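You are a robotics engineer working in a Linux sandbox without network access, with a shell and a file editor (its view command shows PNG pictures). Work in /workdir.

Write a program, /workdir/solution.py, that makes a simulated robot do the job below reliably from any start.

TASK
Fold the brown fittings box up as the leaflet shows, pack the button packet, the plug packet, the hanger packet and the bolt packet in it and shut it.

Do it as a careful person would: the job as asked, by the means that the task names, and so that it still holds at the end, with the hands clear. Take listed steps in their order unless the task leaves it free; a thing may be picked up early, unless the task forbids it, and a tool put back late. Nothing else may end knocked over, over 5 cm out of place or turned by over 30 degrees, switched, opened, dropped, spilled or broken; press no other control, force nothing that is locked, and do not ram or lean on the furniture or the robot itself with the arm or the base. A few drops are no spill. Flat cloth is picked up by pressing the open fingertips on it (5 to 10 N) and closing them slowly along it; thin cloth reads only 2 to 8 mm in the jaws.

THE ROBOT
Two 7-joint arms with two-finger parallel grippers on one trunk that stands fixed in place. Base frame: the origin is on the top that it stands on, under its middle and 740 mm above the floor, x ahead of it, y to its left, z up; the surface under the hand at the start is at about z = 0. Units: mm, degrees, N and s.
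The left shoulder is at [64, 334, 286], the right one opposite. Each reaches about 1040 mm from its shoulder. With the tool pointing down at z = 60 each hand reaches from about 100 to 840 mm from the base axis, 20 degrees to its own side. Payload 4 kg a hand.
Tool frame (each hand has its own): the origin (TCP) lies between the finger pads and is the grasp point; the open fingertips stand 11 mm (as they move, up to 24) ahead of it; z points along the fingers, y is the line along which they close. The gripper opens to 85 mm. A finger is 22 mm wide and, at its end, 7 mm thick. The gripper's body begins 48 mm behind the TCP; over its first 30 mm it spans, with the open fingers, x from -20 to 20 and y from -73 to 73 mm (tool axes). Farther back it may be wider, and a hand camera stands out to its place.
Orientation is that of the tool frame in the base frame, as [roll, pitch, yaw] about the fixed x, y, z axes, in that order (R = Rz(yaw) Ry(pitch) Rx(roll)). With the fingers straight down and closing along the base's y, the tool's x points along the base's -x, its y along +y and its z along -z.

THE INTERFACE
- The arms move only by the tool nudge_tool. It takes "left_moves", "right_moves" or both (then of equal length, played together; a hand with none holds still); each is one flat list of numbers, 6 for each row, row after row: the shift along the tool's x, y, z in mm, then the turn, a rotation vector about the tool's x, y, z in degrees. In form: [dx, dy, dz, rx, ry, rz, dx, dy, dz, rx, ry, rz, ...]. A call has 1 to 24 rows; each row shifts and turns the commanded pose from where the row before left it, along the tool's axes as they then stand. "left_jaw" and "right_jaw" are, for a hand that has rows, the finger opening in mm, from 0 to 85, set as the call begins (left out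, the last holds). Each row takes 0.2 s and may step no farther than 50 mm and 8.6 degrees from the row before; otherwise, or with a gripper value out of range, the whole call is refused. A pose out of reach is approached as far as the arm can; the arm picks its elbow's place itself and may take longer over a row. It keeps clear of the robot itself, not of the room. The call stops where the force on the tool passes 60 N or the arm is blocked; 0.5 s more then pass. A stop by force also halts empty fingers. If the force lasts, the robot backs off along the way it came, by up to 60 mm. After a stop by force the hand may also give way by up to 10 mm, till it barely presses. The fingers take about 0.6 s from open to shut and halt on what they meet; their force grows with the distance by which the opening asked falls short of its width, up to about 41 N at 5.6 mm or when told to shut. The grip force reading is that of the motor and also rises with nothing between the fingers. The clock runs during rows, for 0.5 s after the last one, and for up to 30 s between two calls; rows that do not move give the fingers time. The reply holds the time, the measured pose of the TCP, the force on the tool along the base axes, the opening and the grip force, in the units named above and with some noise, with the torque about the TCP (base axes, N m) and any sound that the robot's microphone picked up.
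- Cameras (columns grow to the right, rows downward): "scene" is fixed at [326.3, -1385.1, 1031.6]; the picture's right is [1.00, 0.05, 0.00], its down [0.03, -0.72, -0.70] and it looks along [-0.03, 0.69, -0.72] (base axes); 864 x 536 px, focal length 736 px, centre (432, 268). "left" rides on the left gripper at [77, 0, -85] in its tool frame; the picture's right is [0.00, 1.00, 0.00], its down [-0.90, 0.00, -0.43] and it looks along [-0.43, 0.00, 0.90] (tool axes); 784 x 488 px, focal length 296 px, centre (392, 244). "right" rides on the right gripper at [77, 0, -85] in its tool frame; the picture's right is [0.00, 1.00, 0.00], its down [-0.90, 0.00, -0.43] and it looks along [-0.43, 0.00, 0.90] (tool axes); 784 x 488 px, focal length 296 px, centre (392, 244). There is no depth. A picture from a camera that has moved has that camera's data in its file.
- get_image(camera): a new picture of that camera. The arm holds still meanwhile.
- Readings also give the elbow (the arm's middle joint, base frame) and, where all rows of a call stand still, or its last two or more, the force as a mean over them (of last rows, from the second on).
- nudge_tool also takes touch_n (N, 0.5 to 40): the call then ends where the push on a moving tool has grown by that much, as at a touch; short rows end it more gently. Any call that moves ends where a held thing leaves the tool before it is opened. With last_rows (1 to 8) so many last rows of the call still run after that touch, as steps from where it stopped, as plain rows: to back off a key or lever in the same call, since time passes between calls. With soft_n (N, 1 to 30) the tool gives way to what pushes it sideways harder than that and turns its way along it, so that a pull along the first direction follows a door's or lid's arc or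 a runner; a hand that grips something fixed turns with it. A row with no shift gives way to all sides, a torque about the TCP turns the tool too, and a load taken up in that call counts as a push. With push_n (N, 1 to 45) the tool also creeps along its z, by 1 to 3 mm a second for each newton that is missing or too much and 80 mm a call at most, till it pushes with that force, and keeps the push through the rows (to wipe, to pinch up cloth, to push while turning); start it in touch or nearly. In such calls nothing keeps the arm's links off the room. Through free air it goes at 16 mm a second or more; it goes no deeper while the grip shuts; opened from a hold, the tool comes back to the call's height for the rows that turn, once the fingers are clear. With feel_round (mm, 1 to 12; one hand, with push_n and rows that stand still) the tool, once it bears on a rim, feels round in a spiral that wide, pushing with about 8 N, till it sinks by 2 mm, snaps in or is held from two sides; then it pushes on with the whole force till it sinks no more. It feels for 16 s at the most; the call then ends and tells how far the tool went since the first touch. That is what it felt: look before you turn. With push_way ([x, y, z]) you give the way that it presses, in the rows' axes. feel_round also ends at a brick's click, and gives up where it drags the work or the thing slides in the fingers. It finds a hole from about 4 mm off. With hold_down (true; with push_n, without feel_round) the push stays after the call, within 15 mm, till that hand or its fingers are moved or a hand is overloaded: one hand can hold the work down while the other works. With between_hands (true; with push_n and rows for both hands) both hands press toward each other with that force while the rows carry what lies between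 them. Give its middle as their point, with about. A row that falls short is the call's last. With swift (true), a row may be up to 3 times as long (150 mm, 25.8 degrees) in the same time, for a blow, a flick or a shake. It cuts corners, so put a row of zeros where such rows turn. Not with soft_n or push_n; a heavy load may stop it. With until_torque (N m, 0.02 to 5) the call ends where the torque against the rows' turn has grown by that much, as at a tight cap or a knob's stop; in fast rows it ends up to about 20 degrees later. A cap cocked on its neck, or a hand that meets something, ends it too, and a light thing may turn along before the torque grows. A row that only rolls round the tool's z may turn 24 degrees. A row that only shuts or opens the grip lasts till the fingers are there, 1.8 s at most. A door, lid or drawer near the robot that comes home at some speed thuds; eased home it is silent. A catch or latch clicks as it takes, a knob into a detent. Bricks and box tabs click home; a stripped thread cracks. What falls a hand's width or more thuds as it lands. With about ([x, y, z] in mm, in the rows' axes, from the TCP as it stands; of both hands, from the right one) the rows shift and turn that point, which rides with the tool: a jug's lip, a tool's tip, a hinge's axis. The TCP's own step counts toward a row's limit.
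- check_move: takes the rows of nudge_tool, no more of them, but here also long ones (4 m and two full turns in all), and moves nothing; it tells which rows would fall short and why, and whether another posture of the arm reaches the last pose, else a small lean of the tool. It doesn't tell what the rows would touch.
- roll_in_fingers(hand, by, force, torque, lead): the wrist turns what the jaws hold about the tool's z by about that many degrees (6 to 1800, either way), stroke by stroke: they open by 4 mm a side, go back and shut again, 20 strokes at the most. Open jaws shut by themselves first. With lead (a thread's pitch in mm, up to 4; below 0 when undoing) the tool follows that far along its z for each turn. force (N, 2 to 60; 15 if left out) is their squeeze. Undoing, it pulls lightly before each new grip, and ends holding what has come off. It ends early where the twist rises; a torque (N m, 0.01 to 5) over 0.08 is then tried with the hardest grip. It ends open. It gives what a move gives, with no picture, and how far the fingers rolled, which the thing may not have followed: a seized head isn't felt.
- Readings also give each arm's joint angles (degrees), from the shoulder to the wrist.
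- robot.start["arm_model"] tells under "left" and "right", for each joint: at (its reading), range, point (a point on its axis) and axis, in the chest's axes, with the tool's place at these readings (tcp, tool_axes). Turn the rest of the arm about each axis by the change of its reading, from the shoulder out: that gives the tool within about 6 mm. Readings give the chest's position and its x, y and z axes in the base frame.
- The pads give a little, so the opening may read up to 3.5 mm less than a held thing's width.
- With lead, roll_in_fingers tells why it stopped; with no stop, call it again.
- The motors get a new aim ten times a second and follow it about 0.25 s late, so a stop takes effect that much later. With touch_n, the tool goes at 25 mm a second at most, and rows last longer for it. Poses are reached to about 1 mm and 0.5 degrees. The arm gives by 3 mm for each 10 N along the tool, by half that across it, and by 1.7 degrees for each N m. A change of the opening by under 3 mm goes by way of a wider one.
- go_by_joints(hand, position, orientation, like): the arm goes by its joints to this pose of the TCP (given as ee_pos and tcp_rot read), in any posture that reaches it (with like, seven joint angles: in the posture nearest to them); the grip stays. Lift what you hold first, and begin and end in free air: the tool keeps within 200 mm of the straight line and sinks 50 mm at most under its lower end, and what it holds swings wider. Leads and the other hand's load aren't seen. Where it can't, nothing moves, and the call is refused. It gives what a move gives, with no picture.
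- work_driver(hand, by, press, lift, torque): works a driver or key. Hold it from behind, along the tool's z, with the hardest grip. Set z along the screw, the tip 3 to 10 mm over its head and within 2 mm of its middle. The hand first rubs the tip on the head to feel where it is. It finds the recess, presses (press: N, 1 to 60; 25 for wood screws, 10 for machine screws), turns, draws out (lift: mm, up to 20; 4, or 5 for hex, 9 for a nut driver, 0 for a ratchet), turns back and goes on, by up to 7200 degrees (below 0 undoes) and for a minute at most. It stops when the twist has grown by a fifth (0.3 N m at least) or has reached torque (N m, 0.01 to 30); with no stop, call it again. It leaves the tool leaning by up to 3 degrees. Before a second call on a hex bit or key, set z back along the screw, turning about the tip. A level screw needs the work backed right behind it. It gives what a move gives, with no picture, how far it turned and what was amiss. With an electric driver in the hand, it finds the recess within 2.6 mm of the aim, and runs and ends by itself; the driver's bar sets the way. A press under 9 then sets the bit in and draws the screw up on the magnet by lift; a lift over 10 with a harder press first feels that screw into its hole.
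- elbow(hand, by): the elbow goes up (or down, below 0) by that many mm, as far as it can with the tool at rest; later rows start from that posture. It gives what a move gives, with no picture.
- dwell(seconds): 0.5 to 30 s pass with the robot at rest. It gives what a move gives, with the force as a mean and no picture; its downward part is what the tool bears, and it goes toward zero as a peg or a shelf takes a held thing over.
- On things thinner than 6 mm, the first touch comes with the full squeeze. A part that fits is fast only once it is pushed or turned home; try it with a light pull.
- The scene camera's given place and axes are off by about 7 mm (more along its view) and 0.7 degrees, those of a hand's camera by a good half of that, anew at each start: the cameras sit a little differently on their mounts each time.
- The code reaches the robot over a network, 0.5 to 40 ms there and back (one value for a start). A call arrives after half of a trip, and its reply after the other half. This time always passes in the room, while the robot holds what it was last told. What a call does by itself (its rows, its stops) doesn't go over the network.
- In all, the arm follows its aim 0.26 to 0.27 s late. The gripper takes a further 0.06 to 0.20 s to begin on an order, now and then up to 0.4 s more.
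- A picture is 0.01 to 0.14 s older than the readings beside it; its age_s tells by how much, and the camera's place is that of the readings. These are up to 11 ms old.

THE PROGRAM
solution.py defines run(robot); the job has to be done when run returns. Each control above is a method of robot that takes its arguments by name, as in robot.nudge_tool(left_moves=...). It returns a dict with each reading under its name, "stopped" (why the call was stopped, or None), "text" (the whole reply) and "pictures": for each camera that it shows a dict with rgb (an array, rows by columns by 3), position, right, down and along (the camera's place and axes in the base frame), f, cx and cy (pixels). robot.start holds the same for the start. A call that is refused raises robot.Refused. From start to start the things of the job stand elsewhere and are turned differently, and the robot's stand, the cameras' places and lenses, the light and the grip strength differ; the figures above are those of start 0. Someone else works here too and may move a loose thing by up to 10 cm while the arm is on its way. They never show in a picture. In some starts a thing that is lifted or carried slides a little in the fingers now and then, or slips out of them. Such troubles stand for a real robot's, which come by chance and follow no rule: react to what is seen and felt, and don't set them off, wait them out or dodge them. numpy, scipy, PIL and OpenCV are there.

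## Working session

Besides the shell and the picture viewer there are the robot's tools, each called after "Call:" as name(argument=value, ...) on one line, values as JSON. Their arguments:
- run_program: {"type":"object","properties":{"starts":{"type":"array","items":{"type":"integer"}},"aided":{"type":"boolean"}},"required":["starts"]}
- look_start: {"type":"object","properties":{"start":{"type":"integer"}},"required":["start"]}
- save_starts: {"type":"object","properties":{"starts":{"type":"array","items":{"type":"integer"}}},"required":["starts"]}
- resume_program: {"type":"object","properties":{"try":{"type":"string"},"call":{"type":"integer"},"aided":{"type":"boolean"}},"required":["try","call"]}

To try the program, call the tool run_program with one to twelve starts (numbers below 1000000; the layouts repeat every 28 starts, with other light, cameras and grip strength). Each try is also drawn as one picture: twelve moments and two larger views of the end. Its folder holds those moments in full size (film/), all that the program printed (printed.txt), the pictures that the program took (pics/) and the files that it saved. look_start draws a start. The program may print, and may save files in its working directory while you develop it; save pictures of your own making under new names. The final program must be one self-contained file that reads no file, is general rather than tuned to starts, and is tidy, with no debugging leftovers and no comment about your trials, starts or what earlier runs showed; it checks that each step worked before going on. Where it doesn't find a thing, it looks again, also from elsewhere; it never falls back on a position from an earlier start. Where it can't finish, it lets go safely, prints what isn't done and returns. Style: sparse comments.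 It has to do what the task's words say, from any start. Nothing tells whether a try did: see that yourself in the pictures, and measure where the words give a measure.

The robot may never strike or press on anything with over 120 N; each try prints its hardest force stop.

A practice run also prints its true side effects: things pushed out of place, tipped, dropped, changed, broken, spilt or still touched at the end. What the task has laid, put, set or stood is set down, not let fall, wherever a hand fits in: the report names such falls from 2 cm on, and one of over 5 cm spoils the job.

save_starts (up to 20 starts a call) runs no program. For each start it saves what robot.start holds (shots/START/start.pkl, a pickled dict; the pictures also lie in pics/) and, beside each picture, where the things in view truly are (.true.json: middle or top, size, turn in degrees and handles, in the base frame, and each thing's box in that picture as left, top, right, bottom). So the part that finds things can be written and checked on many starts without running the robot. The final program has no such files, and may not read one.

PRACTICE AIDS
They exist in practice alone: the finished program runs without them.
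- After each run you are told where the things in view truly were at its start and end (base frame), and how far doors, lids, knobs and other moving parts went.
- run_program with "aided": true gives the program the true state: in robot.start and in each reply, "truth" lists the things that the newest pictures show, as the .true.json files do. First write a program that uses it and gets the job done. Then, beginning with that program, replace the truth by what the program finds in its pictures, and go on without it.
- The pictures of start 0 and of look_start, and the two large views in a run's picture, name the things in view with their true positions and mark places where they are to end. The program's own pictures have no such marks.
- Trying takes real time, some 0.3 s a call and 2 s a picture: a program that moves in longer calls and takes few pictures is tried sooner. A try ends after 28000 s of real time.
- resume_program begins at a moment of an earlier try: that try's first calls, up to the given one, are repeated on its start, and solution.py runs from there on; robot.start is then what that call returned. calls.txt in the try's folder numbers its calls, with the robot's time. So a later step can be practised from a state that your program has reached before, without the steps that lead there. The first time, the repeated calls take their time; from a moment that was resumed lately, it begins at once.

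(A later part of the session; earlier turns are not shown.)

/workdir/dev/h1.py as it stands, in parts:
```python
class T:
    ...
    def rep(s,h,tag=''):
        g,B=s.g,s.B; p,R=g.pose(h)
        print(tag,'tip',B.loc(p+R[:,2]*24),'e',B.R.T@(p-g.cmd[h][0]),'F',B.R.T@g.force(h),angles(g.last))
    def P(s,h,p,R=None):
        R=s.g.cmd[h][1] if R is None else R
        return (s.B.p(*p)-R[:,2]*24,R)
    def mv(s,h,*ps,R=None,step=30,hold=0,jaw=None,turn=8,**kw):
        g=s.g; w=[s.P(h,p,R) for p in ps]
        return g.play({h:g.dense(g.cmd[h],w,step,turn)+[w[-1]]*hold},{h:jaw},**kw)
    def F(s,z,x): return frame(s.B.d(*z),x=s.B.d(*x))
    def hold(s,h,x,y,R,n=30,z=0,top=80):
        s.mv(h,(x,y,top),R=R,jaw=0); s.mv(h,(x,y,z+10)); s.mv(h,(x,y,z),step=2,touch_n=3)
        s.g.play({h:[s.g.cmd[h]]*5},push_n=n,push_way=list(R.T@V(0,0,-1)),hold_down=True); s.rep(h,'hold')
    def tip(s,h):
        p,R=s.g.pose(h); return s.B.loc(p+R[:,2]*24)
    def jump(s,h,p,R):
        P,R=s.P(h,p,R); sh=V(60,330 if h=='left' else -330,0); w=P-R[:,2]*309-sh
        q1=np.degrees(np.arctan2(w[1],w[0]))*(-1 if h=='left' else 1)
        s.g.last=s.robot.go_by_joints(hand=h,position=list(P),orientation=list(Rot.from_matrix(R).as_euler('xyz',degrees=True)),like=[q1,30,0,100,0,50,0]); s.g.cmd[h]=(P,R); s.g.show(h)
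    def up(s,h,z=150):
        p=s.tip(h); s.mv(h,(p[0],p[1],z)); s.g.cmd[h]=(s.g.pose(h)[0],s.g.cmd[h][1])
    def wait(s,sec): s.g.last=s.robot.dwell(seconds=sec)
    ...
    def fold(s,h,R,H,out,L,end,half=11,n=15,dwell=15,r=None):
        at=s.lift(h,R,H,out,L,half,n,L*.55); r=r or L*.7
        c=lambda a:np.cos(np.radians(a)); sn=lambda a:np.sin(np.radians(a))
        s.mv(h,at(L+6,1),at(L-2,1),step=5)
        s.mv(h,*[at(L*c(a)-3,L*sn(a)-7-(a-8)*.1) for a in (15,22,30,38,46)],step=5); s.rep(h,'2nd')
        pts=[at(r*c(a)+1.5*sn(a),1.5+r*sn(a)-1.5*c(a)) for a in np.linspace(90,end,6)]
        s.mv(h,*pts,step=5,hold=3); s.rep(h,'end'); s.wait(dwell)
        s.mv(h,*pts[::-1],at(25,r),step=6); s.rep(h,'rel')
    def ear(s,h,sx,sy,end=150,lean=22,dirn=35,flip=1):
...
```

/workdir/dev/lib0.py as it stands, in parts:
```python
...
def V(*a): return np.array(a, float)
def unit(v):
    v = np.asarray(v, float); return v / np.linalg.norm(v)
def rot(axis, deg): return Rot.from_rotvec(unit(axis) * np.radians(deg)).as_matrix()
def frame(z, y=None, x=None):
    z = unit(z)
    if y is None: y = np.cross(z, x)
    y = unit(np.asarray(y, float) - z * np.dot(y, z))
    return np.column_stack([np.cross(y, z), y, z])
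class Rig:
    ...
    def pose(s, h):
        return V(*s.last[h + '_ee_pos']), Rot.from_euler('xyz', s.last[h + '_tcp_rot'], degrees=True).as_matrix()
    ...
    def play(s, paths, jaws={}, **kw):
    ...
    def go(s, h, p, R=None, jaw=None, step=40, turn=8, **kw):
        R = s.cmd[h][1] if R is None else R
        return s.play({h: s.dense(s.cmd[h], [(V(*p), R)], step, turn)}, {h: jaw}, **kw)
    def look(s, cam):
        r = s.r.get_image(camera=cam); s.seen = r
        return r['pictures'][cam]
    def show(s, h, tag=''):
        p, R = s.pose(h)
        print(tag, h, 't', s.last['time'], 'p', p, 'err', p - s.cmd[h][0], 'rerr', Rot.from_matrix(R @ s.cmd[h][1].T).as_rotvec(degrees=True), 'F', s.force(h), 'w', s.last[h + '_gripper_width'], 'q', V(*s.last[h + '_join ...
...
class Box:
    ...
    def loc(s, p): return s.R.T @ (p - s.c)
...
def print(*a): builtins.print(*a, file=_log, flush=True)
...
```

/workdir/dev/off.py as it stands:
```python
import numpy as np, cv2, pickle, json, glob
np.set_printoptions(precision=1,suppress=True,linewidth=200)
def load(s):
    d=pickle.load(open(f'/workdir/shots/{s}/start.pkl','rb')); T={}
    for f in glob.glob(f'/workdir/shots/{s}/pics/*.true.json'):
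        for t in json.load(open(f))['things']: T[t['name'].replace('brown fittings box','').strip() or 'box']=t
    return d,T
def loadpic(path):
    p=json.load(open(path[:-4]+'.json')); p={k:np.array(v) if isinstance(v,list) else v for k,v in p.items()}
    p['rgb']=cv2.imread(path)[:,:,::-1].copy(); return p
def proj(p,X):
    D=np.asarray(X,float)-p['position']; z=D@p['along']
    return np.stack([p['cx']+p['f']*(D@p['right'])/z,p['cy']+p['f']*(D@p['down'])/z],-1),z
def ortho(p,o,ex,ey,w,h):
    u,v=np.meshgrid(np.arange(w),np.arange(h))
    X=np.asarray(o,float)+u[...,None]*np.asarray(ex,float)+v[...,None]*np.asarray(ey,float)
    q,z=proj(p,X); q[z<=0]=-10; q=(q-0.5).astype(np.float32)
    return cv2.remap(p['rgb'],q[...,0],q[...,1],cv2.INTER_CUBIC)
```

```bash
cd /workdir && ls pics runs/013_start27 runs/013_start27/film runs/013_start27/pics; cat runs/013_start27/calls.txt | cut -c1-150 | tail -30; cat runs/013_start27/printed.txt | head
```

```text
pics:
all0.jpg
all12.jpg
all24.jpg
all24s.jpg
v.png
v2.png

runs/013_start27:
calls.txt
film
film.png
log.txt
pics
printed.txt
solution.py

runs/013_start27/film:
00_38s.png
01_51s.png
02_56s.png
03_71s.png
04_86s.png
05_95s.png
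06_115s.png
07_129s.png
08_145s.png
09_171s.png
10_182s.png
11_210s.png

runs/013_start27/pics:
068_scene.json
068_scene.png
64 121.5 s go_by_joints
65 123.2 s nudge_tool
66 124.7 s nudge_tool
67 125.8 s nudge_tool
68 127.0 s nudge_tool
69 129.3 s nudge_tool
70 144.8 s dwell
71 146.9 s nudge_tool
72 147.8 s nudge_tool
73 150.0 s nudge_tool
74 151.6 s nudge_tool
75 161.6 s go_by_joints
76 163.2 s go_by_joints
77 164.3 s nudge_tool
78 165.6 s nudge_tool
79 166.9 s nudge_tool
80 168.4 s nudge_tool
81 169.7 s go_by_joints
82 171.3 s nudge_tool
83 173.0 s nudge_tool
84 175.6 s nudge_tool
85 177.1 s nudge_tool
86 179.8 s nudge_tool
87 181.9 s nudge_tool
88 183.5 s nudge_tool
89 186.0 s nudge_tool
90 190.5 s nudge_tool
91 206.0 s dwell
92 208.5 s nudge_tool
93 209.8 s nudge_tool
Traceback (most recent call last):
  File "solution.py", line 143, in run
    t.up(h,130); t.ear(h,1,-1,flip=-1); t.ear(h,1,1,lean=15,dirn=-10,flip=-1)
                 ~~~~~^^^^^^^^^^^^^^^^
  File "solution.py", line 128, in ear
    s.jump(h,pt(-22)+V(0,0,120),R)
```

View /workdir/start0/pics/000_scene.png

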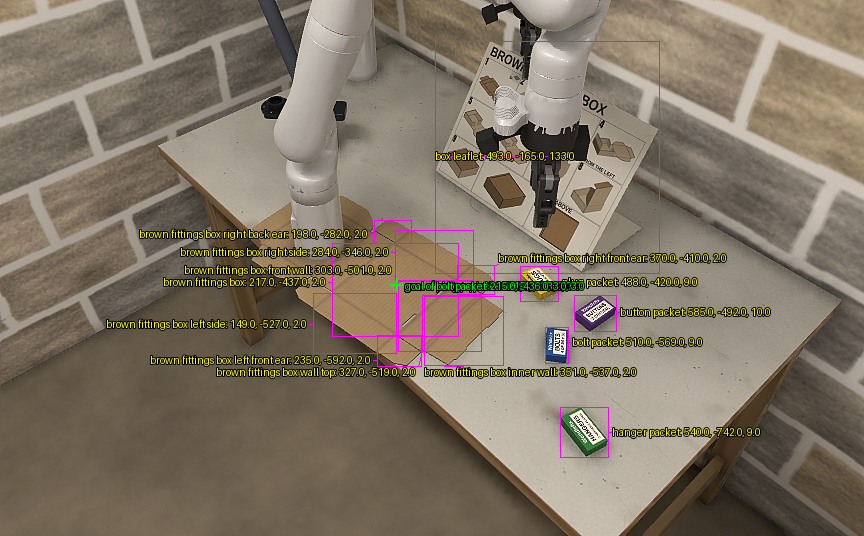

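```bash
cd /workdir && cat > /tmp/k.py <<'E'
import sys; sys.path.insert(0,'dev')
from off import *
from scipy.spatial.transform import Rotation as Rot
np.set_printoptions(precision=3,suppress=True)
for s in (0,9):
  d,T=load(s)
  for h in ('left','right'):
    m=d['arm_model'][h]
    if s==0 and h=='left': print(m.keys(), d['arm_model'].keys(), m['joints'][0] if 'joints' in m else m)
    R=np.eye(3); t=np.zeros(3); out=[]
    for j in m['joints']:
        a=np.array(j['axis']);a/=np.linalg.norm(a); p=np.array(j['point'])
        out.append((np.round(R@p+t),np.round(R@a,2)))
        Q=Rot.from_rotvec(a*np.radians(-j['at'])).as_matrix()
        t=R@(p-Q@p)+t; R=R@Q
    print(s,h,*out,sep='\n  '); print(R@np.array(m['tcp'])+t, (R@np.array(m['tool_axes']).T).T)
E
python /tmp/k.py | sed 's/array//g'
```

```text
dict_keys(['at', 'range', 'point', 'axis', 'slides', 'tcp', 'tool_axes']) dict_keys(['left', 'right']) {'at': [42.83, 34.9, -1.21, 66.53, 0.71, 78.58, 136.03], 'range': [[-175.0, 175.0], [-126.0, 126.0], [-175.0, 175.0], [2.0, 145.0], [-175.0, 175.0], [-117.0, 117.0], [-175.0, 175.0]], 'point': [[60.0, 330.0, -128.3], [63.7, 333.9, 0.0], [156.3, 256.8, 172.6], [240.1, 170.3, 345.2], [382.7, 23.9, 304.0], [457.4, -48.3, 283.0], [457.2, -48.4, 115.6]], 'axis': [[0.0, 0.0, -1.0], [0.6799, 0.7333, 0.0], [0.4196, -0.389, 0.8201], [0.6925, 0.7213, -0.0121], [0.7054, -0.6805, -0.198], [0.6943, 0.7197, 0.0], [0.0, 0.0, -1.0]], 'slides': [False, False, False, False, False, False, False], 'tcp': [457.2, -48.4, -26.5], 'tool_axes': [[-1.0, 0.0, 0.0], [0.0, 1.0, 0.0], [0.0, 0.0, -1.0]]}Traceback (most recent call last):
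  File "/tmp/k.py", line 11, in <module>
    for j in m['joints']:
             ~^^^^^^^^^^
KeyError: 'joints'
```

```bash
cd /workdir && cat > /tmp/k.py <<'E'
import sys; sys.path.insert(0,'dev')
from off import *
from scipy.spatial.transform import Rotation as Rot
np.set_printoptions(precision=3,suppress=True)
for s in (0,):
  d,T=load(s)
  for h in ('left','right'):
    m=d['arm_model'][h]
    R=np.eye(3); t=np.zeros(3); out=[]
    for at,p,a in zip(m['at'],m['point'],m['axis']):
        a=np.array(a);a/=np.linalg.norm(a); p=np.array(p)
        out.append((np.round(R@p+t,1),np.round(R@a,2)))
        Q=Rot.from_rotvec(a*np.radians(-at)).as_matrix()
        t=R@(p-Q@p)+t; R=R@Q
    print(s,h,*out,sep='\n  '); print(R@np.array(m['tcp'])+t, (R@np.array(m['tool_axes']).T).T)
E
python /tmp/k.py | sed 's/array//g'; grep -h " q " runs/01*/log.txt | cut -c1-220 | head -30
```

```text
0
  left
  (([  60. ,  330. , -128.3]), ([ 0.,  0., -1.]))
  (([ 60.1, 335.4,  -0. ]), ([0., 1., 0.]))
  (([ 60. , 341.8, 210.4]), ([0., 0., 1.]))
  (([ 60. , 335.3, 420.8]), ([0., 1., 0.]))
  (([ 60. , 329. , 629.2]), ([-0.,  0.,  1.]))
  (([ 60. , 328.9, 735.1]), ([ 0.,  1., -0.]))
  (([ 60.1, 328.7, 902.5]), ([-0.,  0.,  1.]))
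[  60.082  328.678 1044.643] [[-1.  0. -0.]
 [-0. -1.  0.]
 [-0.  0.  1.]]
0
  right
  (([  60. , -330. , -128.3]), ([0., 0., 1.]))
  (([  60. , -335.4,    0. ]), ([0., 1., 0.]))
  (([  60.1, -341.8,  210.4]), ([-0., -0., -1.]))
  (([  60. , -335.4,  420.8]), ([-0.,  1.,  0.]))
  (([  60. , -329.1,  629.2]), ([-0.,  0., -1.]))
  (([  60. , -328.9,  735.2]), ([-0.,  1.,  0.]))
  (([  60. , -328.8,  902.6]), ([-0.,  0., -1.]))
[  60.131 -328.877 1044.687] [[-1. -0.  0.]
 [ 0. -1. -0.]
 [ 0. -0.  1.]]
 left t 50.7 p [425.4 119.7 153.6] err [-0.1 -0.1 -0.4] rerr [0.3 0.1 0.1] F [0.  0.  0.4] w 85.1 q [ 45.9  26.3  22.4 105.1 -12.2  51.1 -28.2]
 right t 146.8 p [141.5  17.5 224. ] err [ 0.2 -0.3  0. ] rerr [0.  0.  0.1] F [ 0.3 -0.5 -1.2] w 0.3 q [ 26.1  28.1 -71.5 107.7  29.4  65.8  82. ]
 left t 148.5 p [306.1 102.1 172.8] err [-0.8  0.2  0.4] rerr [ 0.  -0.1 -0.1] F [0.7 0.2 0.5] w 0.0 q [ 28.3  20.7   2.8 112.9 -21.8  59.3 -21. ]
 right t 155.2 p [112.6  73.7 154.1] err [-0.6 -0.   0.1] rerr [-0.1 -0.   0.1] F [-0.6 -0.7 -0.7] w 0.3 q [ 40.9  41.9 -66.7 105.6  43.5  63.1  66.2]
 left t 92.1 p [375.2 220.4 155.1] err [ 0.2 -0.6 -0.1] rerr [-0.3 -0.1 -0. ] F [-0.3  0.  -0.2] w 0.2 q [ 24.   24.2  17.  110.1 -16.1  61.1 -18.2]
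 left t 121.5 p [417.1 -14.7 154.3] err [-0.4  0.2  0. ] rerr [ 0.1 -0.  -0.1] F [-0.2  0.  -0.6] w 0.2 q [ 38.1  49.2  -4.8  63.5  -2.6  88.5 -16.5]
 right t 161.6 p [130.9  78.  224. ] err [0.2 0.1 0. ] rerr [0.1 0.  0.1] F [-0.6  0.9  0. ] w 0.0 q [112.1  22.5  44.6 100.6 -17.5  64.  -51.6]
 left t 163.2 p [306.7 103.  172.8] err [-0.2  0.1  0.4] rerr [ 0.1 -0.3  0.3] F [-0.2  0.4 -0.6] w 0.2 q [ 25.8  20.7  -0.4 113.  -20.7  58.7 -22.5]
 right t 169.7 p [113.   74.9 153.9] err [-0.2  0.2 -0.1] rerr [0.1 0.  0.1] F [-0.1  0.  -0.6] w 0.0 q [111.1  27.5  40.4 108.2 -22.3  52.4 -49.7]
```

```bash
cd /workdir && cat >> dev/lib0.py <<'E'
def Rz(a): c,s=np.cos(a),np.sin(a); return np.array([[c,-s,0],[s,c,0],[0,0,1.]])
def Ry(a): c,s=np.cos(a),np.sin(a); return np.array([[c,0,s],[0,1.,0],[-s,0,c]])
def ik(h,P,R,psi=0,flip=False):
    sg=1 if h=='left' else -1; S=V(60,330*sg,285.8); W=P-R[:,2]*309.5; d=W-S; D=np.linalg.norm(d); u=d/D
    L1,L2=420.8,314.3; a=(L1*L1-L2*L2+D*D)/(2*D); r=np.sqrt(max(L1*L1-a*a,0)); e1=unit(V(0,0,1)-u*u[2])
    E=S+u*a+r*(np.cos(np.radians(psi))*e1+np.sin(np.radians(psi))*np.cross(u,e1)); a1=(E-S)/L1; f=unit(W-E)
    t1=np.arctan2(a1[1],a1[0]); q2=np.arccos(a1[2]); A=Rz(t1)@Ry(q2); g=A.T@f; t3=np.arctan2(g[1],g[0]); q4=np.arccos(g[2])
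    M=(A@Rz(t3)@Ry(q4)).T@R@np.diag([-1,-1,1.]); k=-1 if flip else 1
    t5=np.arctan2(k*M[1,2],k*M[0,2]); q6=k*np.arccos(M[2,2]); t7=np.arctan2(k*M[2,1],-k*M[2,0])
    return np.degrees([-sg*t1,q2,sg*t3,q4,sg*t5,q6,sg*t7])
E
python - <<'E'
import re
s=open('/workdir/dev/h1.py').read()
s=s.replace("like=[q1,30,0,100,0,50,0]); s.g.cmd[h]=(P,R); s.g.show(h)","like=list(ik(h,P,R))); s.g.cmd[h]=(P,R); print('jump',h,ik(h,P,R),V(*s.g.last[h+'_joint angles']))")
open('/workdir/dev/h1.py','w').write(s)
E
cat > dev/t1.py <<'E'
def run(robot):
    t=T(robot); g=t.g; B=t.B
    h='left'
    t.jump('right',(140,-20,200),t.F((0,0,-1),(-1,0,0)))
    R=t.F((.35,.15,-1),(-1,0,0)); t.jump(h,(-30,-10,150),R); t.hold(h,-30,-10,R,n=42)
    h='right'; R=t.F((0,0,-1),(-1,0,0))
    t.fold(h,R,(86.5,-10,0),(1,0,0),53.3,136,n=14)
    t.up(h,130); t.ear(h,1,-1,flip=-1); t.ear(h,1,1,lean=15,dirn=-10,flip=-1)
    t.up(h,150); g.look('scene'); g.look(h)
E
cat dev/lib0.py dev/h1.py dev/t1.py > solution.py; sed -n 70,76p runs/013_start27/calls.txt
```

```text
70 144.8 s dwell
71 146.9 s nudge_tool
72 147.8 s nudge_tool
73 150.0 s nudge_tool
74 151.6 s nudge_tool
75 161.6 s go_by_joints
76 163.2 s go_by_joints
```

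Call:
resume_program(try="013_start27", call=74, aided=true)

```text
start 27: the program ran to its end; ended at 270 s after 41 calls; force stops 0; side effects: fittings box is still touched; picture: runs/014_start27/film.png
truly, at the start (base frame, mm): brown fittings box middle [234.0, 205.0, 2.0], turned -170.0 degrees; button packet middle [348.0, 463.0, 10.0], turned 152.0 degrees; brown fittings box inside top [235.0, 203.0, 3.0], turned -170.0 degrees; plug packet middle [191.0, 644.0, 9.0], turned -29.0 degrees; hanger packet middle [385.0, 687.0, 9.0], turned -126.0 degrees; bolt packet middle [236.0, 515.0, 9.0], turned -16.0 degrees; brown fittings box left lid wing middle [372.0, 11.0, 2.0], turned to 0.0 degrees (shut 90.0, open 0.0); brown fittings box left back ear middle [364.0, 118.0, 2.0], turned to 0.0 degrees (shut 90.0, open 0.0); brown fittings box lid middle [270.0, -3.0, 2.0], turned to 0.0 degrees (shut 90.0, open 0.0); brown fittings box back wall middle [253.0, 98.0, 2.0], turned to -0.0 degrees (shut 90.0, open 0.0); brown fittings box left side middle [346.0, 224.0, 2.0], turned to -0.0 degrees (shut 90.0, open 0.0); brown fittings box lid flap middle [287.0, -100.0, 2.0], turned to 0.0 degrees (shut 90.0, open 0.0); brown fittings box right lid wing middle [170.0, -24.0, 2.0], turned to 0.0 degrees (shut 90.0, open 0.0); brown fittings box right back ear middle [141.0, 80.0, 2.0], turned to 0.0 degrees (shut 90.0, open 0.0); brown fittings box left front ear middle [328.0, 330.0, 2.0], turned to -0.0 degrees (shut 90.0, open 0.0); brown fittings box right side middle [123.0, 186.0, 2.0], turned to -0.0 degrees (shut 90.0, open 0.0)
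truly, at the end (base frame, mm): brown fittings box middle [275.0, 82.0, 1.0], turned -170.0 degrees; button packet middle [348.0, 463.0, 10.0], turned 152.0 degrees; brown fittings box inside top [275.0, 80.0, 3.0], turned -170.0 degrees; plug packet middle [191.0, 644.0, 9.0], turned -29.0 degrees; hanger packet middle [385.0, 687.0, 9.0], turned -126.0 degrees; bolt packet middle [236.0, 515.0, 9.0], turned -16.0 degrees; brown fittings box left side middle [369.0, 99.0, 26.0], turned to 69.0 degrees (shut 90.0, open 0.0); brown fittings box left front ear middle [328.0, 173.0, 37.0], turned to 87.0 degrees (shut 90.0, open 0.0); brown fittings box left back ear middle [356.0, 16.0, 37.0], turned to 87.5 degrees (shut 90.0, open 0.0); brown fittings box front wall middle [255.0, 189.0, 2.0], turned to 0.1 degrees (shut 90.0, open 0.0); brown fittings box back wall middle [294.0, -24.0, 2.0], turned to 0.1 degrees (shut 90.0, open 0.0); brown fittings box wall top middle [250.0, 218.0, 2.0], turned to -0.0 degrees (shut 90.0, open 0.0); brown fittings box right side middle [181.0, 65.0, 27.0], turned to 71.0 degrees (shut 90.0, open 0.0); brown fittings box right back ear middle [222.0, -7.0, 36.0], turned to 89.7 degrees (shut 90.0, open 0.0); brown fittings box inner wall middle [245.0, 247.0, 2.0], turned to -0.0 degrees (shut 90.0, open 0.0); brown fittings box right front ear middle [162.0, 171.0, 27.0], turned to 1.3 degrees (shut 90.0, open 0.0)
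truly, parts that move: brown fittings box left lid wing turns from 90 (shut) to 0 (open) degrees: 0 at the start, 0 to 0 on the way, 0 at the end; brown fittings box left back ear turns from 90 (shut) to 0 (open) degrees: 0 at the start, -0.1 to 147.3 on the way, 87.5 at the end; brown fittings box lid turns from 90 (shut) to 0 (open) degrees: 0 at the start, -0.1 to 0 on the way, -0.1 at the end; brown fittings box back wall turns from 90 (shut) to 0 (open) degrees: -0 at the start, -0 to 0.2 on the way, 0.1 at the end; brown fittings box left side turns from 90 (shut) to 0 (open) degrees: -0 at the start, -0 to 78.9 on the way, 69 at the end; brown fittings box lid flap turns from 90 (shut) to 0 (open) degrees: 0 at the start, 0 to 0 on the way, 0 at the end; brown fittings box right lid wing turns from 90 (shut) to 0 (open) degrees: 0 at the start, 0 to 0 on the way, 0 at the end; brown fittings box right back ear turns from 90 (shut) to 0 (open) degrees: 0 at the start, 0 to 150.6 on the way, 89.7 at the end
```

```bash
cd /workdir && ./last
```

```text
014_start27
jump right [ 80.2  19.1   0.   99.4  -0.   61.5 -70. ] [ 80.3  18.9   0.5  99.7  -0.4  61.2 -69.2]
jump left [ 26.2  20.9   0.  112.8 -21.   59.  -22. ] [ 25.8  20.7  -0.5 113.1 -20.6  58.6 -22.3]
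hold tip [-30.7 -10.9   5.5] e [0. 0. 0.] F [ 3.5 -5.2 41. ] lbe=88 lfe=87 ls=69 box [272.0, 83.0, 1.0] -170.0 0
jump right [ 82.1  23.    0.  108.8  -0.   48.2 -71.9] [ 81.7  23.   -0.2 108.7   0.   48.2 -71.5]
edge tip [150.2 -10.1   0.1] e [0. 0. 0.] F [ 0.8 -0.1 -0.5] lbe=88 lfe=87 ls=69 box [272.0, 83.0, 1.0] -170.0 0
press tip [149.9  -9.9   0.2] e [0. 0. 0.] F [13.5 -0.4  1.5] lbe=88 lfe=87 ls=69 box [273.0, 83.0, 1.0] -170.0 0
lifted tip [140.7  -9.2  29.1] e [0. 0. 0.] F [11.7  2.1  2.5] lbe=88 lfe=87 ls=69 rs=33 box [274.0, 83.0, 1.0] -170.0 0
rel tip [152.5 -10.4  12. ] e [0. 0. 0.] F [-0.1 -0.9 -0.4] lbe=88 lfe=87 ls=69 rs=10 box [274.0, 83.0, 1.0] -170.0 0
2nd tip [137.1 -10.2  27.4] e [ 5.4 -0.2 -0.1] F [7.6 0.1 0.4] lbe=88 lfe=87 ls=69 rs=40 box [274.0, 83.0, 1.0] -170.0 0
end tip [ 72.5 -11.   30.7] e [ 0.7 -0.9  2.2] F [2.3 0.4 2.6] lbe=88 lfe=87 ls=69 rs=131 box [274.0, 83.0, 1.0] -170.0 0
rel tip [122.7 -10.3  36.6] e [ 0.1 -0.2 -0.7] F [-0.5  0.4  0.1] lbe=88 lfe=87 ls=69 rs=79 box [274.0, 83.0, 1.0] -170.0 0
jump right [  94.    42.9   -0.    76.3   20.1   72.9 -126.8] [  94.4   42.7    1.    76.6   19.5   72.3 -126.4]
  NOTE right hand out of reach, approached as far as the arm can : row 1 (row 1: the arm would meet the other arm; short by 4.0 mm and 0.0 degrees)
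25 tip [ 116.6 -116.5   11.8] e [34.8  7.5 -1.1] F [ 0.3  0.5 -0.6] lbe=88 lfe=87 ls=69 rs=79 box [274.0, 82.0, 1.0] -170.0 0
55 tip [ 100.1 -107.1   18. ] e [36.  6. -1.] F [ 0.9 -0.6  0.9] lbe=88 lfe=87 ls=69 rfe=3 rs=79 box [274.0, 82.0, 1.0] -170.0 0
85 tip [ 91.8 -88.9  27.8] e [36.8  6.  -0.1] F [ 1.3 -0.7  0.3] lbe=88 lfe=87 ls=69 rfe=8 rs=97 box [274.0, 82.0, 1.0] -170.0 0
ear tip [100.  -45.5  34.9] e [35.8  5.8 -1. ] F [0.5 0.8 0.2] lbe=88 lfe=87 ls=69 rfe=1 rs=86 box [274.0, 82.0, 1.0] -170.0 0
rel tip [ 93.8 -99.3  91.9] e [35.6  5.7 -1.3] F [ 0.1 -0.2  0.1] lbe=88 lfe=87 ls=69 rfe=1 rs=79 box [274.0, 82.0, 1.0] -170.0 0
jump right [  83.9   11.1   -0.   130.    23.8   39.7 -102.2] [  84.1   11.1    0.1  130.    24.1   39.8 -102.7]
25 tip [ 84.4 125.4  12.6] e [ 1.3  1.  -0.4] F [0.7 0.6 0.6] lbe=88 lfe=87 ls=69 rbe=19 rs=80 box [274.0, 82.0, 1.0] -170.0 0
55 tip [ 63.9 112.5  19.4] e [0.6 0.5 0.4] F [-0.4  0.2 -0.5] lbe=88 lfe=87 ls=69 rbe=57 rs=82 box [274.0, 82.0, 1.0] -170.0 0
85 tip [55.1 92.8 28.3] e [0.5 1.9 0.3] F [0.4 1.5 0. ] lbe=88 lfe=87 ls=69 rbe=98 rs=81 box [274.0, 82.0, 1.0] -170.0 0
ear tip [62.7 51.8 35.9] e [ 0.  -0.4 -0. ] F [-0.6 -0.8  0.5] lbe=88 lfe=87 ls=69 rbe=151 rfe=1 rs=71 box [274.0, 82.0, 1.0] -170.0 0
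rel tip [ 57.9 100.9  93.3] e [ 1.  -0.5  0.2] F [ 0.2 -0.3 -0.1] lbe=88 lfe=87 ls=69 rbe=90 rfe=1 rs=71 box [275.0, 82.0, 1.0] -170.0 0
```

```bash
cd /workdir && cat > dev/t1.py <<'E'
def run(robot):
    t=T(robot); g=t.g; B=t.B
    t.up('left',100)
    R=t.F((.6,-.1,-1),(-1,0,0)); t.hold('left',-20,10,R,n=25)
    t.ear('right',1,-1,flip=-1,dirn=15); t.up('right',150)
    t.jump('right',(-50,450,200),t.F((0,0,-1),(-1,0,0)))
    h='left'; t.up(h,100); R=frame(B.d(0,0,-1),y=B.d(1,0,0))
    if R[1,0]>0: R=R@np.diag([-1,-1,1])
    t.jump(h,(-95,0,100),R); t.mv(h,(-95,0,100),jaw=50,hold=3); t.mv(h,(-95,0,14)); t.mv(h,(-95,0,14),jaw=0,hold=6); t.rep(h,'pinch'); g.show(h)
    p,R=g.cmd[h]; Q=rot((0,0,1),-10); c=V(300,-70,0)
    g.go(h,p+V(0,0,3)); g.go(h,c+Q@(p-B.c)+V(0,0,3),Q@R,step=15); t.rep(h,'moved'); g.go(h,g.cmd[h][0]+V(0,0,30)); t.wait(2); t.rep(h,'lifted');print(g.last['left_torque']); g.go(h,g.cmd[h][0]-V(0,0,33),step=8)
    g.play({h:[g.cmd[h]]*4},{h:50}); g.go(h,g.cmd[h][0]+V(0,0,130)); t.wait(2); t.rep(h,'free')
    g.look('scene'); g.look(h)
E
cat dev/lib0.py dev/h1.py dev/t1.py > solution.py; tail -3 runs/014_start27/calls.txt
```

```text
113 270.3 s nudge_tool
114 270.3 s get_image
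115 270.3 s get_image
```

Call:
resume_program(try="014_start27", call=113, aided=true)

```text
start 27: the program ran to its end; ended at 338 s after 32 calls; force stops 0; side effects: none; picture: runs/015_start27/film.png
truly, at the start (base frame, mm): brown fittings box middle [234.0, 205.0, 2.0], turned -170.0 degrees; button packet middle [348.0, 463.0, 10.0], turned 152.0 degrees; brown fittings box inside top [235.0, 203.0, 3.0], turned -170.0 degrees; plug packet middle [191.0, 644.0, 9.0], turned -29.0 degrees; hanger packet middle [385.0, 687.0, 9.0], turned -126.0 degrees; bolt packet middle [236.0, 515.0, 9.0], turned -16.0 degrees; brown fittings box left lid wing middle [372.0, 11.0, 2.0], turned to 0.0 degrees (shut 90.0, open 0.0); brown fittings box left back ear middle [364.0, 118.0, 2.0], turned to 0.0 degrees (shut 90.0, open 0.0); brown fittings box lid middle [270.0, -3.0, 2.0], turned to 0.0 degrees (shut 90.0, open 0.0); brown fittings box back wall middle [253.0, 98.0, 2.0], turned to -0.0 degrees (shut 90.0, open 0.0); brown fittings box left side middle [346.0, 224.0, 2.0], turned to -0.0 degrees (shut 90.0, open 0.0); brown fittings box lid flap middle [287.0, -100.0, 2.0], turned to 0.0 degrees (shut 90.0, open 0.0); brown fittings box right lid wing middle [170.0, -24.0, 2.0], turned to 0.0 degrees (shut 90.0, open 0.0); brown fittings box right back ear middle [141.0, 80.0, 2.0], turned to 0.0 degrees (shut 90.0, open 0.0); brown fittings box left front ear middle [328.0, 330.0, 2.0], turned to -0.0 degrees (shut 90.0, open 0.0); brown fittings box right side middle [123.0, 186.0, 2.0], turned to -0.0 degrees (shut 90.0, open 0.0)
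truly, at the end (base frame, mm): brown fittings box middle [308.0, -67.0, 2.0], turned -180.0 degrees; button packet middle [348.0, 463.0, 10.0], turned 152.0 degrees; brown fittings box inside top [308.0, -69.0, 3.0], turned -180.0 degrees; plug packet middle [191.0, 644.0, 9.0], turned -29.0 degrees; hanger packet middle [385.0, 687.0, 9.0], turned -126.0 degrees; bolt packet middle [236.0, 515.0, 9.0], turned -16.0 degrees; brown fittings box left side middle [400.0, -67.0, 28.0], turned to 79.4 degrees (shut 90.0, open 0.0); brown fittings box left back ear middle [371.0, -146.0, 33.0], turned to 87.4 degrees (shut 90.0, open 0.0); brown fittings box left front ear middle [371.0, 13.0, 33.0], turned to 86.9 degrees (shut 90.0, open 0.0); brown fittings box back wall middle [309.0, -175.0, 2.0], turned to 0.0 degrees (shut 90.0, open 0.0); brown fittings box right back ear middle [239.0, -146.0, 37.0], turned to 89.6 degrees (shut 90.0, open 0.0); brown fittings box front wall middle [308.0, 41.0, 2.0], turned to 0.0 degrees (shut 90.0, open 0.0); brown fittings box right front ear middle [239.0, 12.0, 37.0], turned to 87.3 degrees (shut 90.0, open 0.0); brown fittings box right side middle [212.0, -67.0, 26.0], turned to 68.2 degrees (shut 90.0, open 0.0); brown fittings box left lid wing middle [411.0, -281.0, 2.0], turned to 0.0 degrees (shut 90.0, open 0.0); brown fittings box wall top middle [308.0, 71.0, 2.0], turned to -0.0 degrees (shut 90.0, open 0.0)
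truly, parts that move: brown fittings box left lid wing turns from 90 (shut) to 0 (open) degrees: 0 at the start, 0 to 0 on the way, 0 at the end; brown fittings box left back ear turns from 90 (shut) to 0 (open) degrees: 0 at the start, 0 to 87.6 on the way, 87.4 at the end; brown fittings box lid turns from 90 (shut) to 0 (open) degrees: 0 at the start, -0.1 to 0 on the way, -0.1 at the end; brown fittings box back wall turns from 90 (shut) to 0 (open) degrees: -0 at the start, -0 to 0.5 on the way, 0 at the end; brown fittings box left side turns from 90 (shut) to 0 (open) degrees: -0 at the start, -0 to 89.8 on the way, 79.4 at the end; brown fittings box lid flap turns from 90 (shut) to 0 (open) degrees: 0 at the start, 0 to 0 on the way, 0 at the end; brown fittings box right lid wing turns from 90 (shut) to 0 (open) degrees: 0 at the start, 0 to 0 on the way, 0 at the end; brown fittings box right back ear turns from 90 (shut) to 0 (open) degrees: 0 at the start, 0 to 150.6 on the way, 89.6 at the end
```

```bash
cd /workdir && ./last; ls runs/015*/pics
```

```text
015_start27
hold tip [-19.4   9.9   7.8] e [0. 0. 0.] F [ 1.3 -2.1 24.5] lbe=88 lfe=87 ls=69 rbe=90 rfe=1 rs=71 box [274.0, 83.0, 2.0] -170.0 0
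jump right [  95.3   37.9    0.    86.3   24.7   62.1 -112.9] [  95.4   38.     0.5   86.2   24.2   62.1 -112.3]
25 tip [  81.9 -123.9   11.7] e [-0.1  0.  -1.2] F [ 0.2 -0.5 -0.5] lbe=87 lfe=87 ls=69 rbe=90 rfe=26 rs=75 box [274.0, 82.0, 2.0] -170.0 0
55 tip [  64.  -113.6   17.7] e [-0.3 -0.3 -1.3] F [ 0.2 -1.  -0.7] lbe=87 lfe=87 ls=69 rbe=90 rfe=55 rs=76 box [275.0, 82.0, 2.0] -170.0 0
85 tip [ 53.5 -93.6  28.5] e [-1.3 -0.5  0.6] F [-0.5 -0.8 -0.2] lbe=87 lfe=87 ls=69 rbe=90 rfe=88 rs=74 box [275.0, 82.0, 2.0] -170.0 0
ear tip [ 62.9 -52.7  36.1] e [ 0.  -0.6  0.1] F [ 0.6 -0.3  0.8] lbe=87 lfe=87 ls=69 rbe=90 rfe=147 rs=69 box [275.0, 82.0, 2.0] -170.0 0
rel tip [  58.8 -103.3   93.8] e [0.8 0.9 0.7] F [-0.1 -0.1  0.5] lbe=87 lfe=87 ls=69 rbe=90 rfe=87 rs=68 box [275.0, 82.0, 2.0] -170.0 0
jump right [ -3.7  10.6   0.  111.2  -0.   58.1  13.9] [ -1.1  10.6   3.3 111.3  -0.6  58.2  14.9]
jump left [ 36.8  24.7  -0.  113.5   0.   41.8  43. ] [ 34.9  24.6  -2.1 113.6   1.   41.5  42.2]
pinch tip [-94.3   1.9  14.8] e [0.6 1.7 0.8] F [-0.5  0.7  1. ] lbe=87 lfe=87 ls=90 rbe=90 rfe=87 rs=68 box [282.0, 84.0, 2.0] -170.0 0
 left t 323.7 p [368.2  97.   38.8] err [-0.3 -1.8  0.8] rerr [-0.3  0.1  0.1] F [ 0.6 -0.6  1. ] w 2.9 q [ 35.2  35.5  -2.  117.6   1.9  26.8  41.2]
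moved tip [-91.1 169.9  16.3] e [ 0.1 -0.5 -0.7] F [-0.1  0.  -0.2] bw=0 lbe=87 lfe=87 ls=89 rbe=90 rfe=87 rs=68 box [308.0, -66.0, 3.0] -180.0 1
lifted tip [-90.4 169.8  46.4] e [ 0.8 -0.8 -0.6] F [0.6 0.5 0.1] bw=0 lbe=87 lfe=87 ls=81 rbe=90 rfe=87 rs=68 box [308.0, -66.0, 20.0] -180.0 8
[-0.04, 0.03, 0.02]
free tip [-90.5 170.2 143.8] e [ 0.7 -0.3 -0.2] F [-0.1 -0.3 -0.3] lbe=87 lfe=87 ls=79 rbe=90 rfe=87 rs=68 box [308.0, -67.0, 2.0] -180.0 0
147_scene.json
147_scene.png
181_scene.json
181_scene.png
182_left.json
182_left.png
```

```bash
cd /workdir && cat > dev/t1.py <<'E'
def run(robot):
    t=T(robot); g=t.g; B=t.B
    h='left'; R=t.F((0,0,-1),(0,-1,0))
    print(ik(h,*t.P(h,(0,-210,100),R)))
    t.jump(h,(0,-215,130),R)
    Q=t.F((.15,-.4,-1),(0,1,0)); t.jump('right',(0,40,130),Q); t.hold('right',0,40,Q,n=35)
    H=V(0,-81.7,0); out=V(0,-1,0); L=112; half=11; n=9
    at=lambda d,z:H+out*(d+half)+V(0,0,z)
    t.mv(h,at(L+9,8),jaw=0); t.mv(h,at(L+9,-5),step=2,touch_n=2); z0=t.tip(h)[2]
    t.mv(h,at(L-6,z0),step=1.5,touch_n=5); t.rep(h,'edge'); L1=(t.tip(h)-H)@out-half
    way=list(R.T@B.d(*-out))
    t.mv(h,at(L1-n/5,z0),hold=4,push_n=n,push_way=way); t.rep(h,'press')
    zs=np.linspace(0,60,25)
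    for k in range(0,24,6):
        p0=B.loc(g.cmd[h][0]+R[:,2]*24); f=lambda z:V(0,0,z)-out*(L-np.sqrt(L*L-z*z))
        t.mv(h,*[p0+f(z)-f(zs[k]) for z in zs[k+1:k+7]],push_n=n,push_way=way); t.rep(h,'lifted')
    t.mv(h,at(L+7,35),at(L+9,20),step=5); g.cmd[h]=(g.pose(h)[0],R); t.rep(h,'rel')
    g.look('scene'); g.look(h)
E
cat dev/lib0.py dev/h1.py dev/t1.py > solution.py; tail -3 runs/015_start27/calls.txt
```

```text
143 337.8 s dwell
144 337.8 s get_image
145 337.8 s get_image
```

Call:
resume_program(try="015_start27", call=143, aided=true)

```text
start 27: the program ran to its end; ended at 374 s after 18 calls; force stops 0; side effects: fittings box is still touched; picture: runs/016_start27/film.png
truly, at the start (base frame, mm): brown fittings box middle [234.0, 205.0, 2.0], turned -170.0 degrees; button packet middle [348.0, 463.0, 10.0], turned 152.0 degrees; brown fittings box inside top [235.0, 203.0, 3.0], turned -170.0 degrees; plug packet middle [191.0, 644.0, 9.0], turned -29.0 degrees; hanger packet middle [385.0, 687.0, 9.0], turned -126.0 degrees; bolt packet middle [236.0, 515.0, 9.0], turned -16.0 degrees; brown fittings box left lid wing middle [372.0, 11.0, 2.0], turned to 0.0 degrees (shut 90.0, open 0.0); brown fittings box left back ear middle [364.0, 118.0, 2.0], turned to 0.0 degrees (shut 90.0, open 0.0); brown fittings box lid middle [270.0, -3.0, 2.0], turned to 0.0 degrees (shut 90.0, open 0.0); brown fittings box back wall middle [253.0, 98.0, 2.0], turned to -0.0 degrees (shut 90.0, open 0.0); brown fittings box left side middle [346.0, 224.0, 2.0], turned to -0.0 degrees (shut 90.0, open 0.0); brown fittings box lid flap middle [287.0, -100.0, 2.0], turned to 0.0 degrees (shut 90.0, open 0.0); brown fittings box right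 lid wing middle [170.0, -24.0, 2.0], turned to 0.0 degrees (shut 90.0, open 0.0); brown fittings box right back ear middle [141.0, 80.0, 2.0], turned to 0.0 degrees (shut 90.0, open 0.0); brown fittings box left front ear middle [328.0, 330.0, 2.0], turned to -0.0 degrees (shut 90.0, open 0.0); brown fittings box right side middle [123.0, 186.0, 2.0], turned to -0.0 degrees (shut 90.0, open 0.0)
truly, at the end (base frame, mm): brown fittings box middle [307.0, -67.0, 1.0], turned -180.0 degrees; button packet middle [348.0, 463.0, 10.0], turned 152.0 degrees; brown fittings box inside top [307.0, -69.0, 3.0], turned -180.0 degrees; plug packet middle [191.0, 644.0, 9.0], turned -29.0 degrees; hanger packet middle [385.0, 687.0, 9.0], turned -126.0 degrees; bolt packet middle [236.0, 515.0, 9.0], turned -16.0 degrees; brown fittings box inner wall middle [307.0, 101.0, 5.0], turned to -0.4 degrees (shut 90.0, open 0.0); brown fittings box back wall middle [308.0, -175.0, 2.0], turned to 0.2 degrees (shut 90.0, open 0.0); brown fittings box left back ear middle [371.0, -146.0, 33.0], turned to 87.4 degrees (shut 90.0, open 0.0); brown fittings box right back ear middle [239.0, -146.0, 37.0], turned to 89.5 degrees (shut 90.0, open 0.0); brown fittings box wall top middle [307.0, 71.0, 4.0], turned to 0.8 degrees (shut 90.0, open 0.0); brown fittings box left side middle [399.0, -66.0, 28.0], turned to 79.3 degrees (shut 90.0, open 0.0); brown fittings box right side middle [211.0, -67.0, 26.0], turned to 68.2 degrees (shut 90.0, open 0.0); brown fittings box front wall middle [307.0, 41.0, 3.0], turned to 2.3 degrees (shut 90.0, open 0.0); brown fittings box left front ear middle [370.0, 13.0, 33.0], turned to 86.9 degrees (shut 90.0, open 0.0); brown fittings box right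 front ear middle [238.0, 12.0, 37.0], turned to 87.3 degrees (shut 90.0, open 0.0)
truly, parts that move: brown fittings box left lid wing turns from 90 (shut) to 0 (open) degrees: 0 at the start, 0 to 0 on the way, 0 at the end; brown fittings box left back ear turns from 90 (shut) to 0 (open) degrees: 0 at the start, 0 to 87.5 on the way, 87.4 at the end; brown fittings box lid turns from 90 (shut) to 0 (open) degrees: 0 at the start, -0.1 to 0 on the way, -0.1 at the end; brown fittings box back wall turns from 90 (shut) to 0 (open) degrees: -0 at the start, -0 to 0.2 on the way, 0.2 at the end; brown fittings box left side turns from 90 (shut) to 0 (open) degrees: -0 at the start, -0 to 89.8 on the way, 79.3 at the end; brown fittings box lid flap turns from 90 (shut) to 0 (open) degrees: 0 at the start, 0 to 0 on the way, 0 at the end; brown fittings box right lid wing turns from 90 (shut) to 0 (open) degrees: 0 at the start, 0 to 0 on the way, 0 at the end; brown fittings box right back ear turns from 90 (shut) to 0 (open) degrees: 0 at the start, 0 to 89.7 on the way, 89.5 at the end
```

```bash
cd /workdir && ./last
```

```text
016_start27
[  37.1   17.3   -0.   126.7    0.    36.  -127.1]
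jump left [  36.4   13.1   -0.   124.6    0.    42.4 -126.4] [  37.7   13.     1.9  124.6   -0.6   42.5 -125.4]
jump right [ 18.9  16.8  -0.  126.5 -35.1  43.1 -83.2] [ 19.   16.8   0.3 126.4 -34.9  43.3 -83. ]
hold tip [ 0.5 39.9  6.1] e [0. 0. 0.] F [ 1.6  2.3 37.5] lbe=87 lfe=87 ls=79 rbe=90 rfe=87 rs=68 box [307.0, -67.0, 1.0] -180.0 0
edge tip [   0.4 -211.    -0.2] e [0. 0. 0.] F [-0.2  0.2  0. ] lbe=87 lfe=87 ls=79 rbe=90 rfe=87 rs=68 box [307.0, -67.0, 1.0] -180.0 0
press tip [  -0.1 -203.6   -0.1] e [0. 0. 0.] F [-0.8 -8.7  5.3] lbe=87 lfe=87 ls=79 rbe=90 rfe=87 rs=68 box [307.0, -67.0, 1.0] -180.0 0
lifted tip [   0.2 -202.5   13.4] e [0. 0. 0.] F [-1.  -8.6 -0.3] fw=4 iw=3 lbe=87 lfe=87 ls=79 rbe=90 rfe=87 rs=68 wt=3 box [307.0, -67.0, 1.0] -180.0 0
lifted tip [  -0.  -199.4   28. ] e [0. 0. 0.] F [-0.8 -8.1  1.3] fw=8 iw=7 lbe=87 lfe=87 ls=79 rbe=90 rfe=87 rs=68 wt=8 box [307.0, -67.0, 1.0] -180.0 0
lifted tip [   0.3 -192.4   44.3] e [0. 0. 0.] F [-0.4 -6.3  0.3] fw=12 iw=11 lbe=87 lfe=87 ls=79 rbe=90 rfe=87 rs=68 wt=12 box [307.0, -67.0, 1.0] -180.0 0
lifted tip [   0.4 -183.6   58.4] e [0. 0. 0.] F [-0.  -6.3  3.4] fw=18 iw=14 lbe=87 lfe=87 ls=79 rbe=90 rfe=87 rs=68 wt=16 box [307.0, -67.0, 1.0] -180.0 0
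rel tip [   0.2 -211.    20.7] e [0. 0. 0.] F [-0.4  0.4  0.3] fw=2 lbe=87 lfe=87 ls=79 rbe=90 rfe=87 rs=68 wt=1 box [307.0, -67.0, 1.0] -180.0 0
```

```bash
cd /workdir && cat > dev/t1.py <<'E'
def run(robot):
    t=T(robot); g=t.g; B=t.B
    h='left'; R=t.F((0,0,-1),(-1,0,0))
    t.up(h,60); t.mv(h,(0,-215,60),R=R)
    H=V(0,-81.7,0); out=V(0,-1,0); L=111; half=6.5; n=9
    at=lambda d,z:H+out*(d+half)+V(0,0,z)
    t.mv(h,at(L+7,8),jaw=0); t.mv(h,at(L+7,-5),step=2,touch_n=2); z0=t.tip(h)[2]+.5
    t.mv(h,at(L-6,z0),step=1.5,touch_n=5); t.rep(h,'edge'); L1=(t.tip(h)-H)@out-half
    way=list(R.T@B.d(*-out))
    t.mv(h,at(L1-n/5,z0),hold=4,push_n=n,push_way=way); t.rep(h,'press')
    p0=B.loc(g.cmd[h][0]+R[:,2]*24); f=lambda z:V(0,0,z)-out*(L-np.sqrt(L*L-z*z))*1.3
    t.mv(h,*[p0+f(z) for z in np.linspace(0,36,10)[1:]],push_n=n,push_way=way); t.rep(h,'lifted')
    for y in (-175,-160,-145,-130,-110,-97,-91):
        t.mv(h,(0,y,36),step=10); t.rep(h,y)
    g.look('scene'); g.look('right')
    for y,z in ((-91,60),(-80,70),(-65,70),(-55,62)):
        t.mv(h,(0,y,z),step=5); t.rep(h,y)
    g.look('scene'); g.look('right')
E
sed -i 's/ if .now. in t and abs(t\[.now.\])>0.4) + (f" box {b\[.centre.\]} {b\[.yaw.\]} {b\[.tilt.\]}" if b else ..)/ if "now" in t and abs(t["now"])>0.9) + (" box %.0f %.0f %.0f %.0f %.0f"%(*b["centre"],b["yaw"],b["tilt"]) if b else "")/' dev/lib0.py; grep -n "def angles" -A3 dev/lib0.py | cut -c1-260
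cat dev/lib0.py dev/h1.py dev/t1.py > solution.py; tail -18 runs/016_start27/calls.txt | head -9
```

```text
60:def angles(r):
61-    T = things(r)
62-    b = T.get('box')
63-    return ' '.join(f"{''.join(w[0] for w in n.split())}={t['now']:.0f}" for n, t in sorted(T.items()) if "now" in t and abs(t["now"])>0.9) + (" box %.0f %.0f %.0f %.0f %.0f"%(*b["centre"],b["yaw"],b["tilt"]) if b else "")
144 338.0 s get_image
145 346.9 s go_by_joints
146 352.6 s go_by_joints
147 353.5 s nudge_tool
148 354.6 s nudge_tool
149 355.9 s nudge_tool
150 357.4 s nudge_tool
151 359.5 s nudge_tool
152 361.4 s nudge_tool
```

Call:
resume_program(try="016_start27", call=150, aided=true)

```text
start 27: the program ran to its end; ended at 382 s after 23 calls; force stops 0; side effects: fittings box is still touched; picture: runs/017_start27/film.png
truly, at the start (base frame, mm): brown fittings box middle [234.0, 205.0, 2.0], turned -170.0 degrees; button packet middle [348.0, 463.0, 10.0], turned 152.0 degrees; brown fittings box inside top [235.0, 203.0, 3.0], turned -170.0 degrees; plug packet middle [191.0, 644.0, 9.0], turned -29.0 degrees; hanger packet middle [385.0, 687.0, 9.0], turned -126.0 degrees; bolt packet middle [236.0, 515.0, 9.0], turned -16.0 degrees; brown fittings box left lid wing middle [372.0, 11.0, 2.0], turned to 0.0 degrees (shut 90.0, open 0.0); brown fittings box left back ear middle [364.0, 118.0, 2.0], turned to 0.0 degrees (shut 90.0, open 0.0); brown fittings box lid middle [270.0, -3.0, 2.0], turned to 0.0 degrees (shut 90.0, open 0.0); brown fittings box back wall middle [253.0, 98.0, 2.0], turned to -0.0 degrees (shut 90.0, open 0.0); brown fittings box left side middle [346.0, 224.0, 2.0], turned to -0.0 degrees (shut 90.0, open 0.0); brown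 fittings box lid flap middle [287.0, -100.0, 2.0], turned to 0.0 degrees (shut 90.0, open 0.0); brown fittings box right lid wing middle [170.0, -24.0, 2.0], turned to 0.0 degrees (shut 90.0, open 0.0); brown fittings box right back ear middle [141.0, 80.0, 2.0], turned to 0.0 degrees (shut 90.0, open 0.0); brown fittings box left front ear middle [328.0, 330.0, 2.0], turned to -0.0 degrees (shut 90.0, open 0.0); brown fittings box right side middle [123.0, 186.0, 2.0], turned to -0.0 degrees (shut 90.0, open 0.0)
truly, at the end (base frame, mm): brown fittings box middle [308.0, -67.0, 1.0], turned -180.0 degrees; button packet middle [348.0, 463.0, 10.0], turned 152.0 degrees; brown fittings box inside top [308.0, -68.0, 3.0], turned -180.0 degrees; plug packet middle [191.0, 644.0, 9.0], turned -29.0 degrees; hanger packet middle [385.0, 687.0, 9.0], turned -126.0 degrees; bolt packet middle [236.0, 515.0, 9.0], turned -16.0 degrees; brown fittings box back wall middle [308.0, -175.0, 1.0], turned to 0.2 degrees (shut 90.0, open 0.0); brown fittings box left back ear middle [371.0, -146.0, 33.0], turned to 87.4 degrees (shut 90.0, open 0.0); brown fittings box right back ear middle [239.0, -145.0, 37.0], turned to 89.5 degrees (shut 90.0, open 0.0); brown fittings box left front ear middle [370.0, 13.0, 33.0], turned to 86.9 degrees (shut 90.0, open 0.0); brown fittings box right front ear middle [238.0, 13.0, 37.0], turned to 87.3 degrees (shut 90.0, open 0.0); brown fittings box front wall middle [307.0, 42.0, 2.0], turned to -0.0 degrees (shut 90.0, open 0.0); brown fittings box left side middle [399.0, -66.0, 28.0], turned to 79.3 degrees (shut 90.0, open 0.0); brown fittings box right side middle [211.0, -67.0, 26.0], turned to 68.3 degrees (shut 90.0, open 0.0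); brown fittings box wall top middle [307.0, 72.0, 2.0], turned to -0.0 degrees (shut 90.0, open 0.0); brown fittings box inner wall middle [307.0, 101.0, 2.0], turned to -0.0 degrees (shut 90.0, open 0.0)
truly, parts that move: brown fittings box left lid wing turns from 90 (shut) to 0 (open) degrees: 0 at the start, 0 to 0 on the way, 0 at the end; brown fittings box left back ear turns from 90 (shut) to 0 (open) degrees: 0 at the start, 0 to 87.4 on the way, 87.4 at the end; brown fittings box lid turns from 90 (shut) to 0 (open) degrees: 0 at the start, -0.1 to 0 on the way, -0.1 at the end; brown fittings box back wall turns from 90 (shut) to 0 (open) degrees: -0 at the start, -0 to 0.2 on the way, 0.2 at the end; brown fittings box left side turns from 90 (shut) to 0 (open) degrees: -0 at the start, -0 to 79.4 on the way, 79.3 at the end; brown fittings box lid flap turns from 90 (shut) to 0 (open) degrees: 0 at the start, 0 to 0 on the way, 0 at the end; brown fittings box right lid wing turns from 90 (shut) to 0 (open) degrees: 0 at the start, 0 to 0 on the way, 0 at the end; brown fittings box right back ear turns from 90 (shut) to 0 (open) degrees: 0 at the start, 0 to 89.6 on the way, 89.5 at the end
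```

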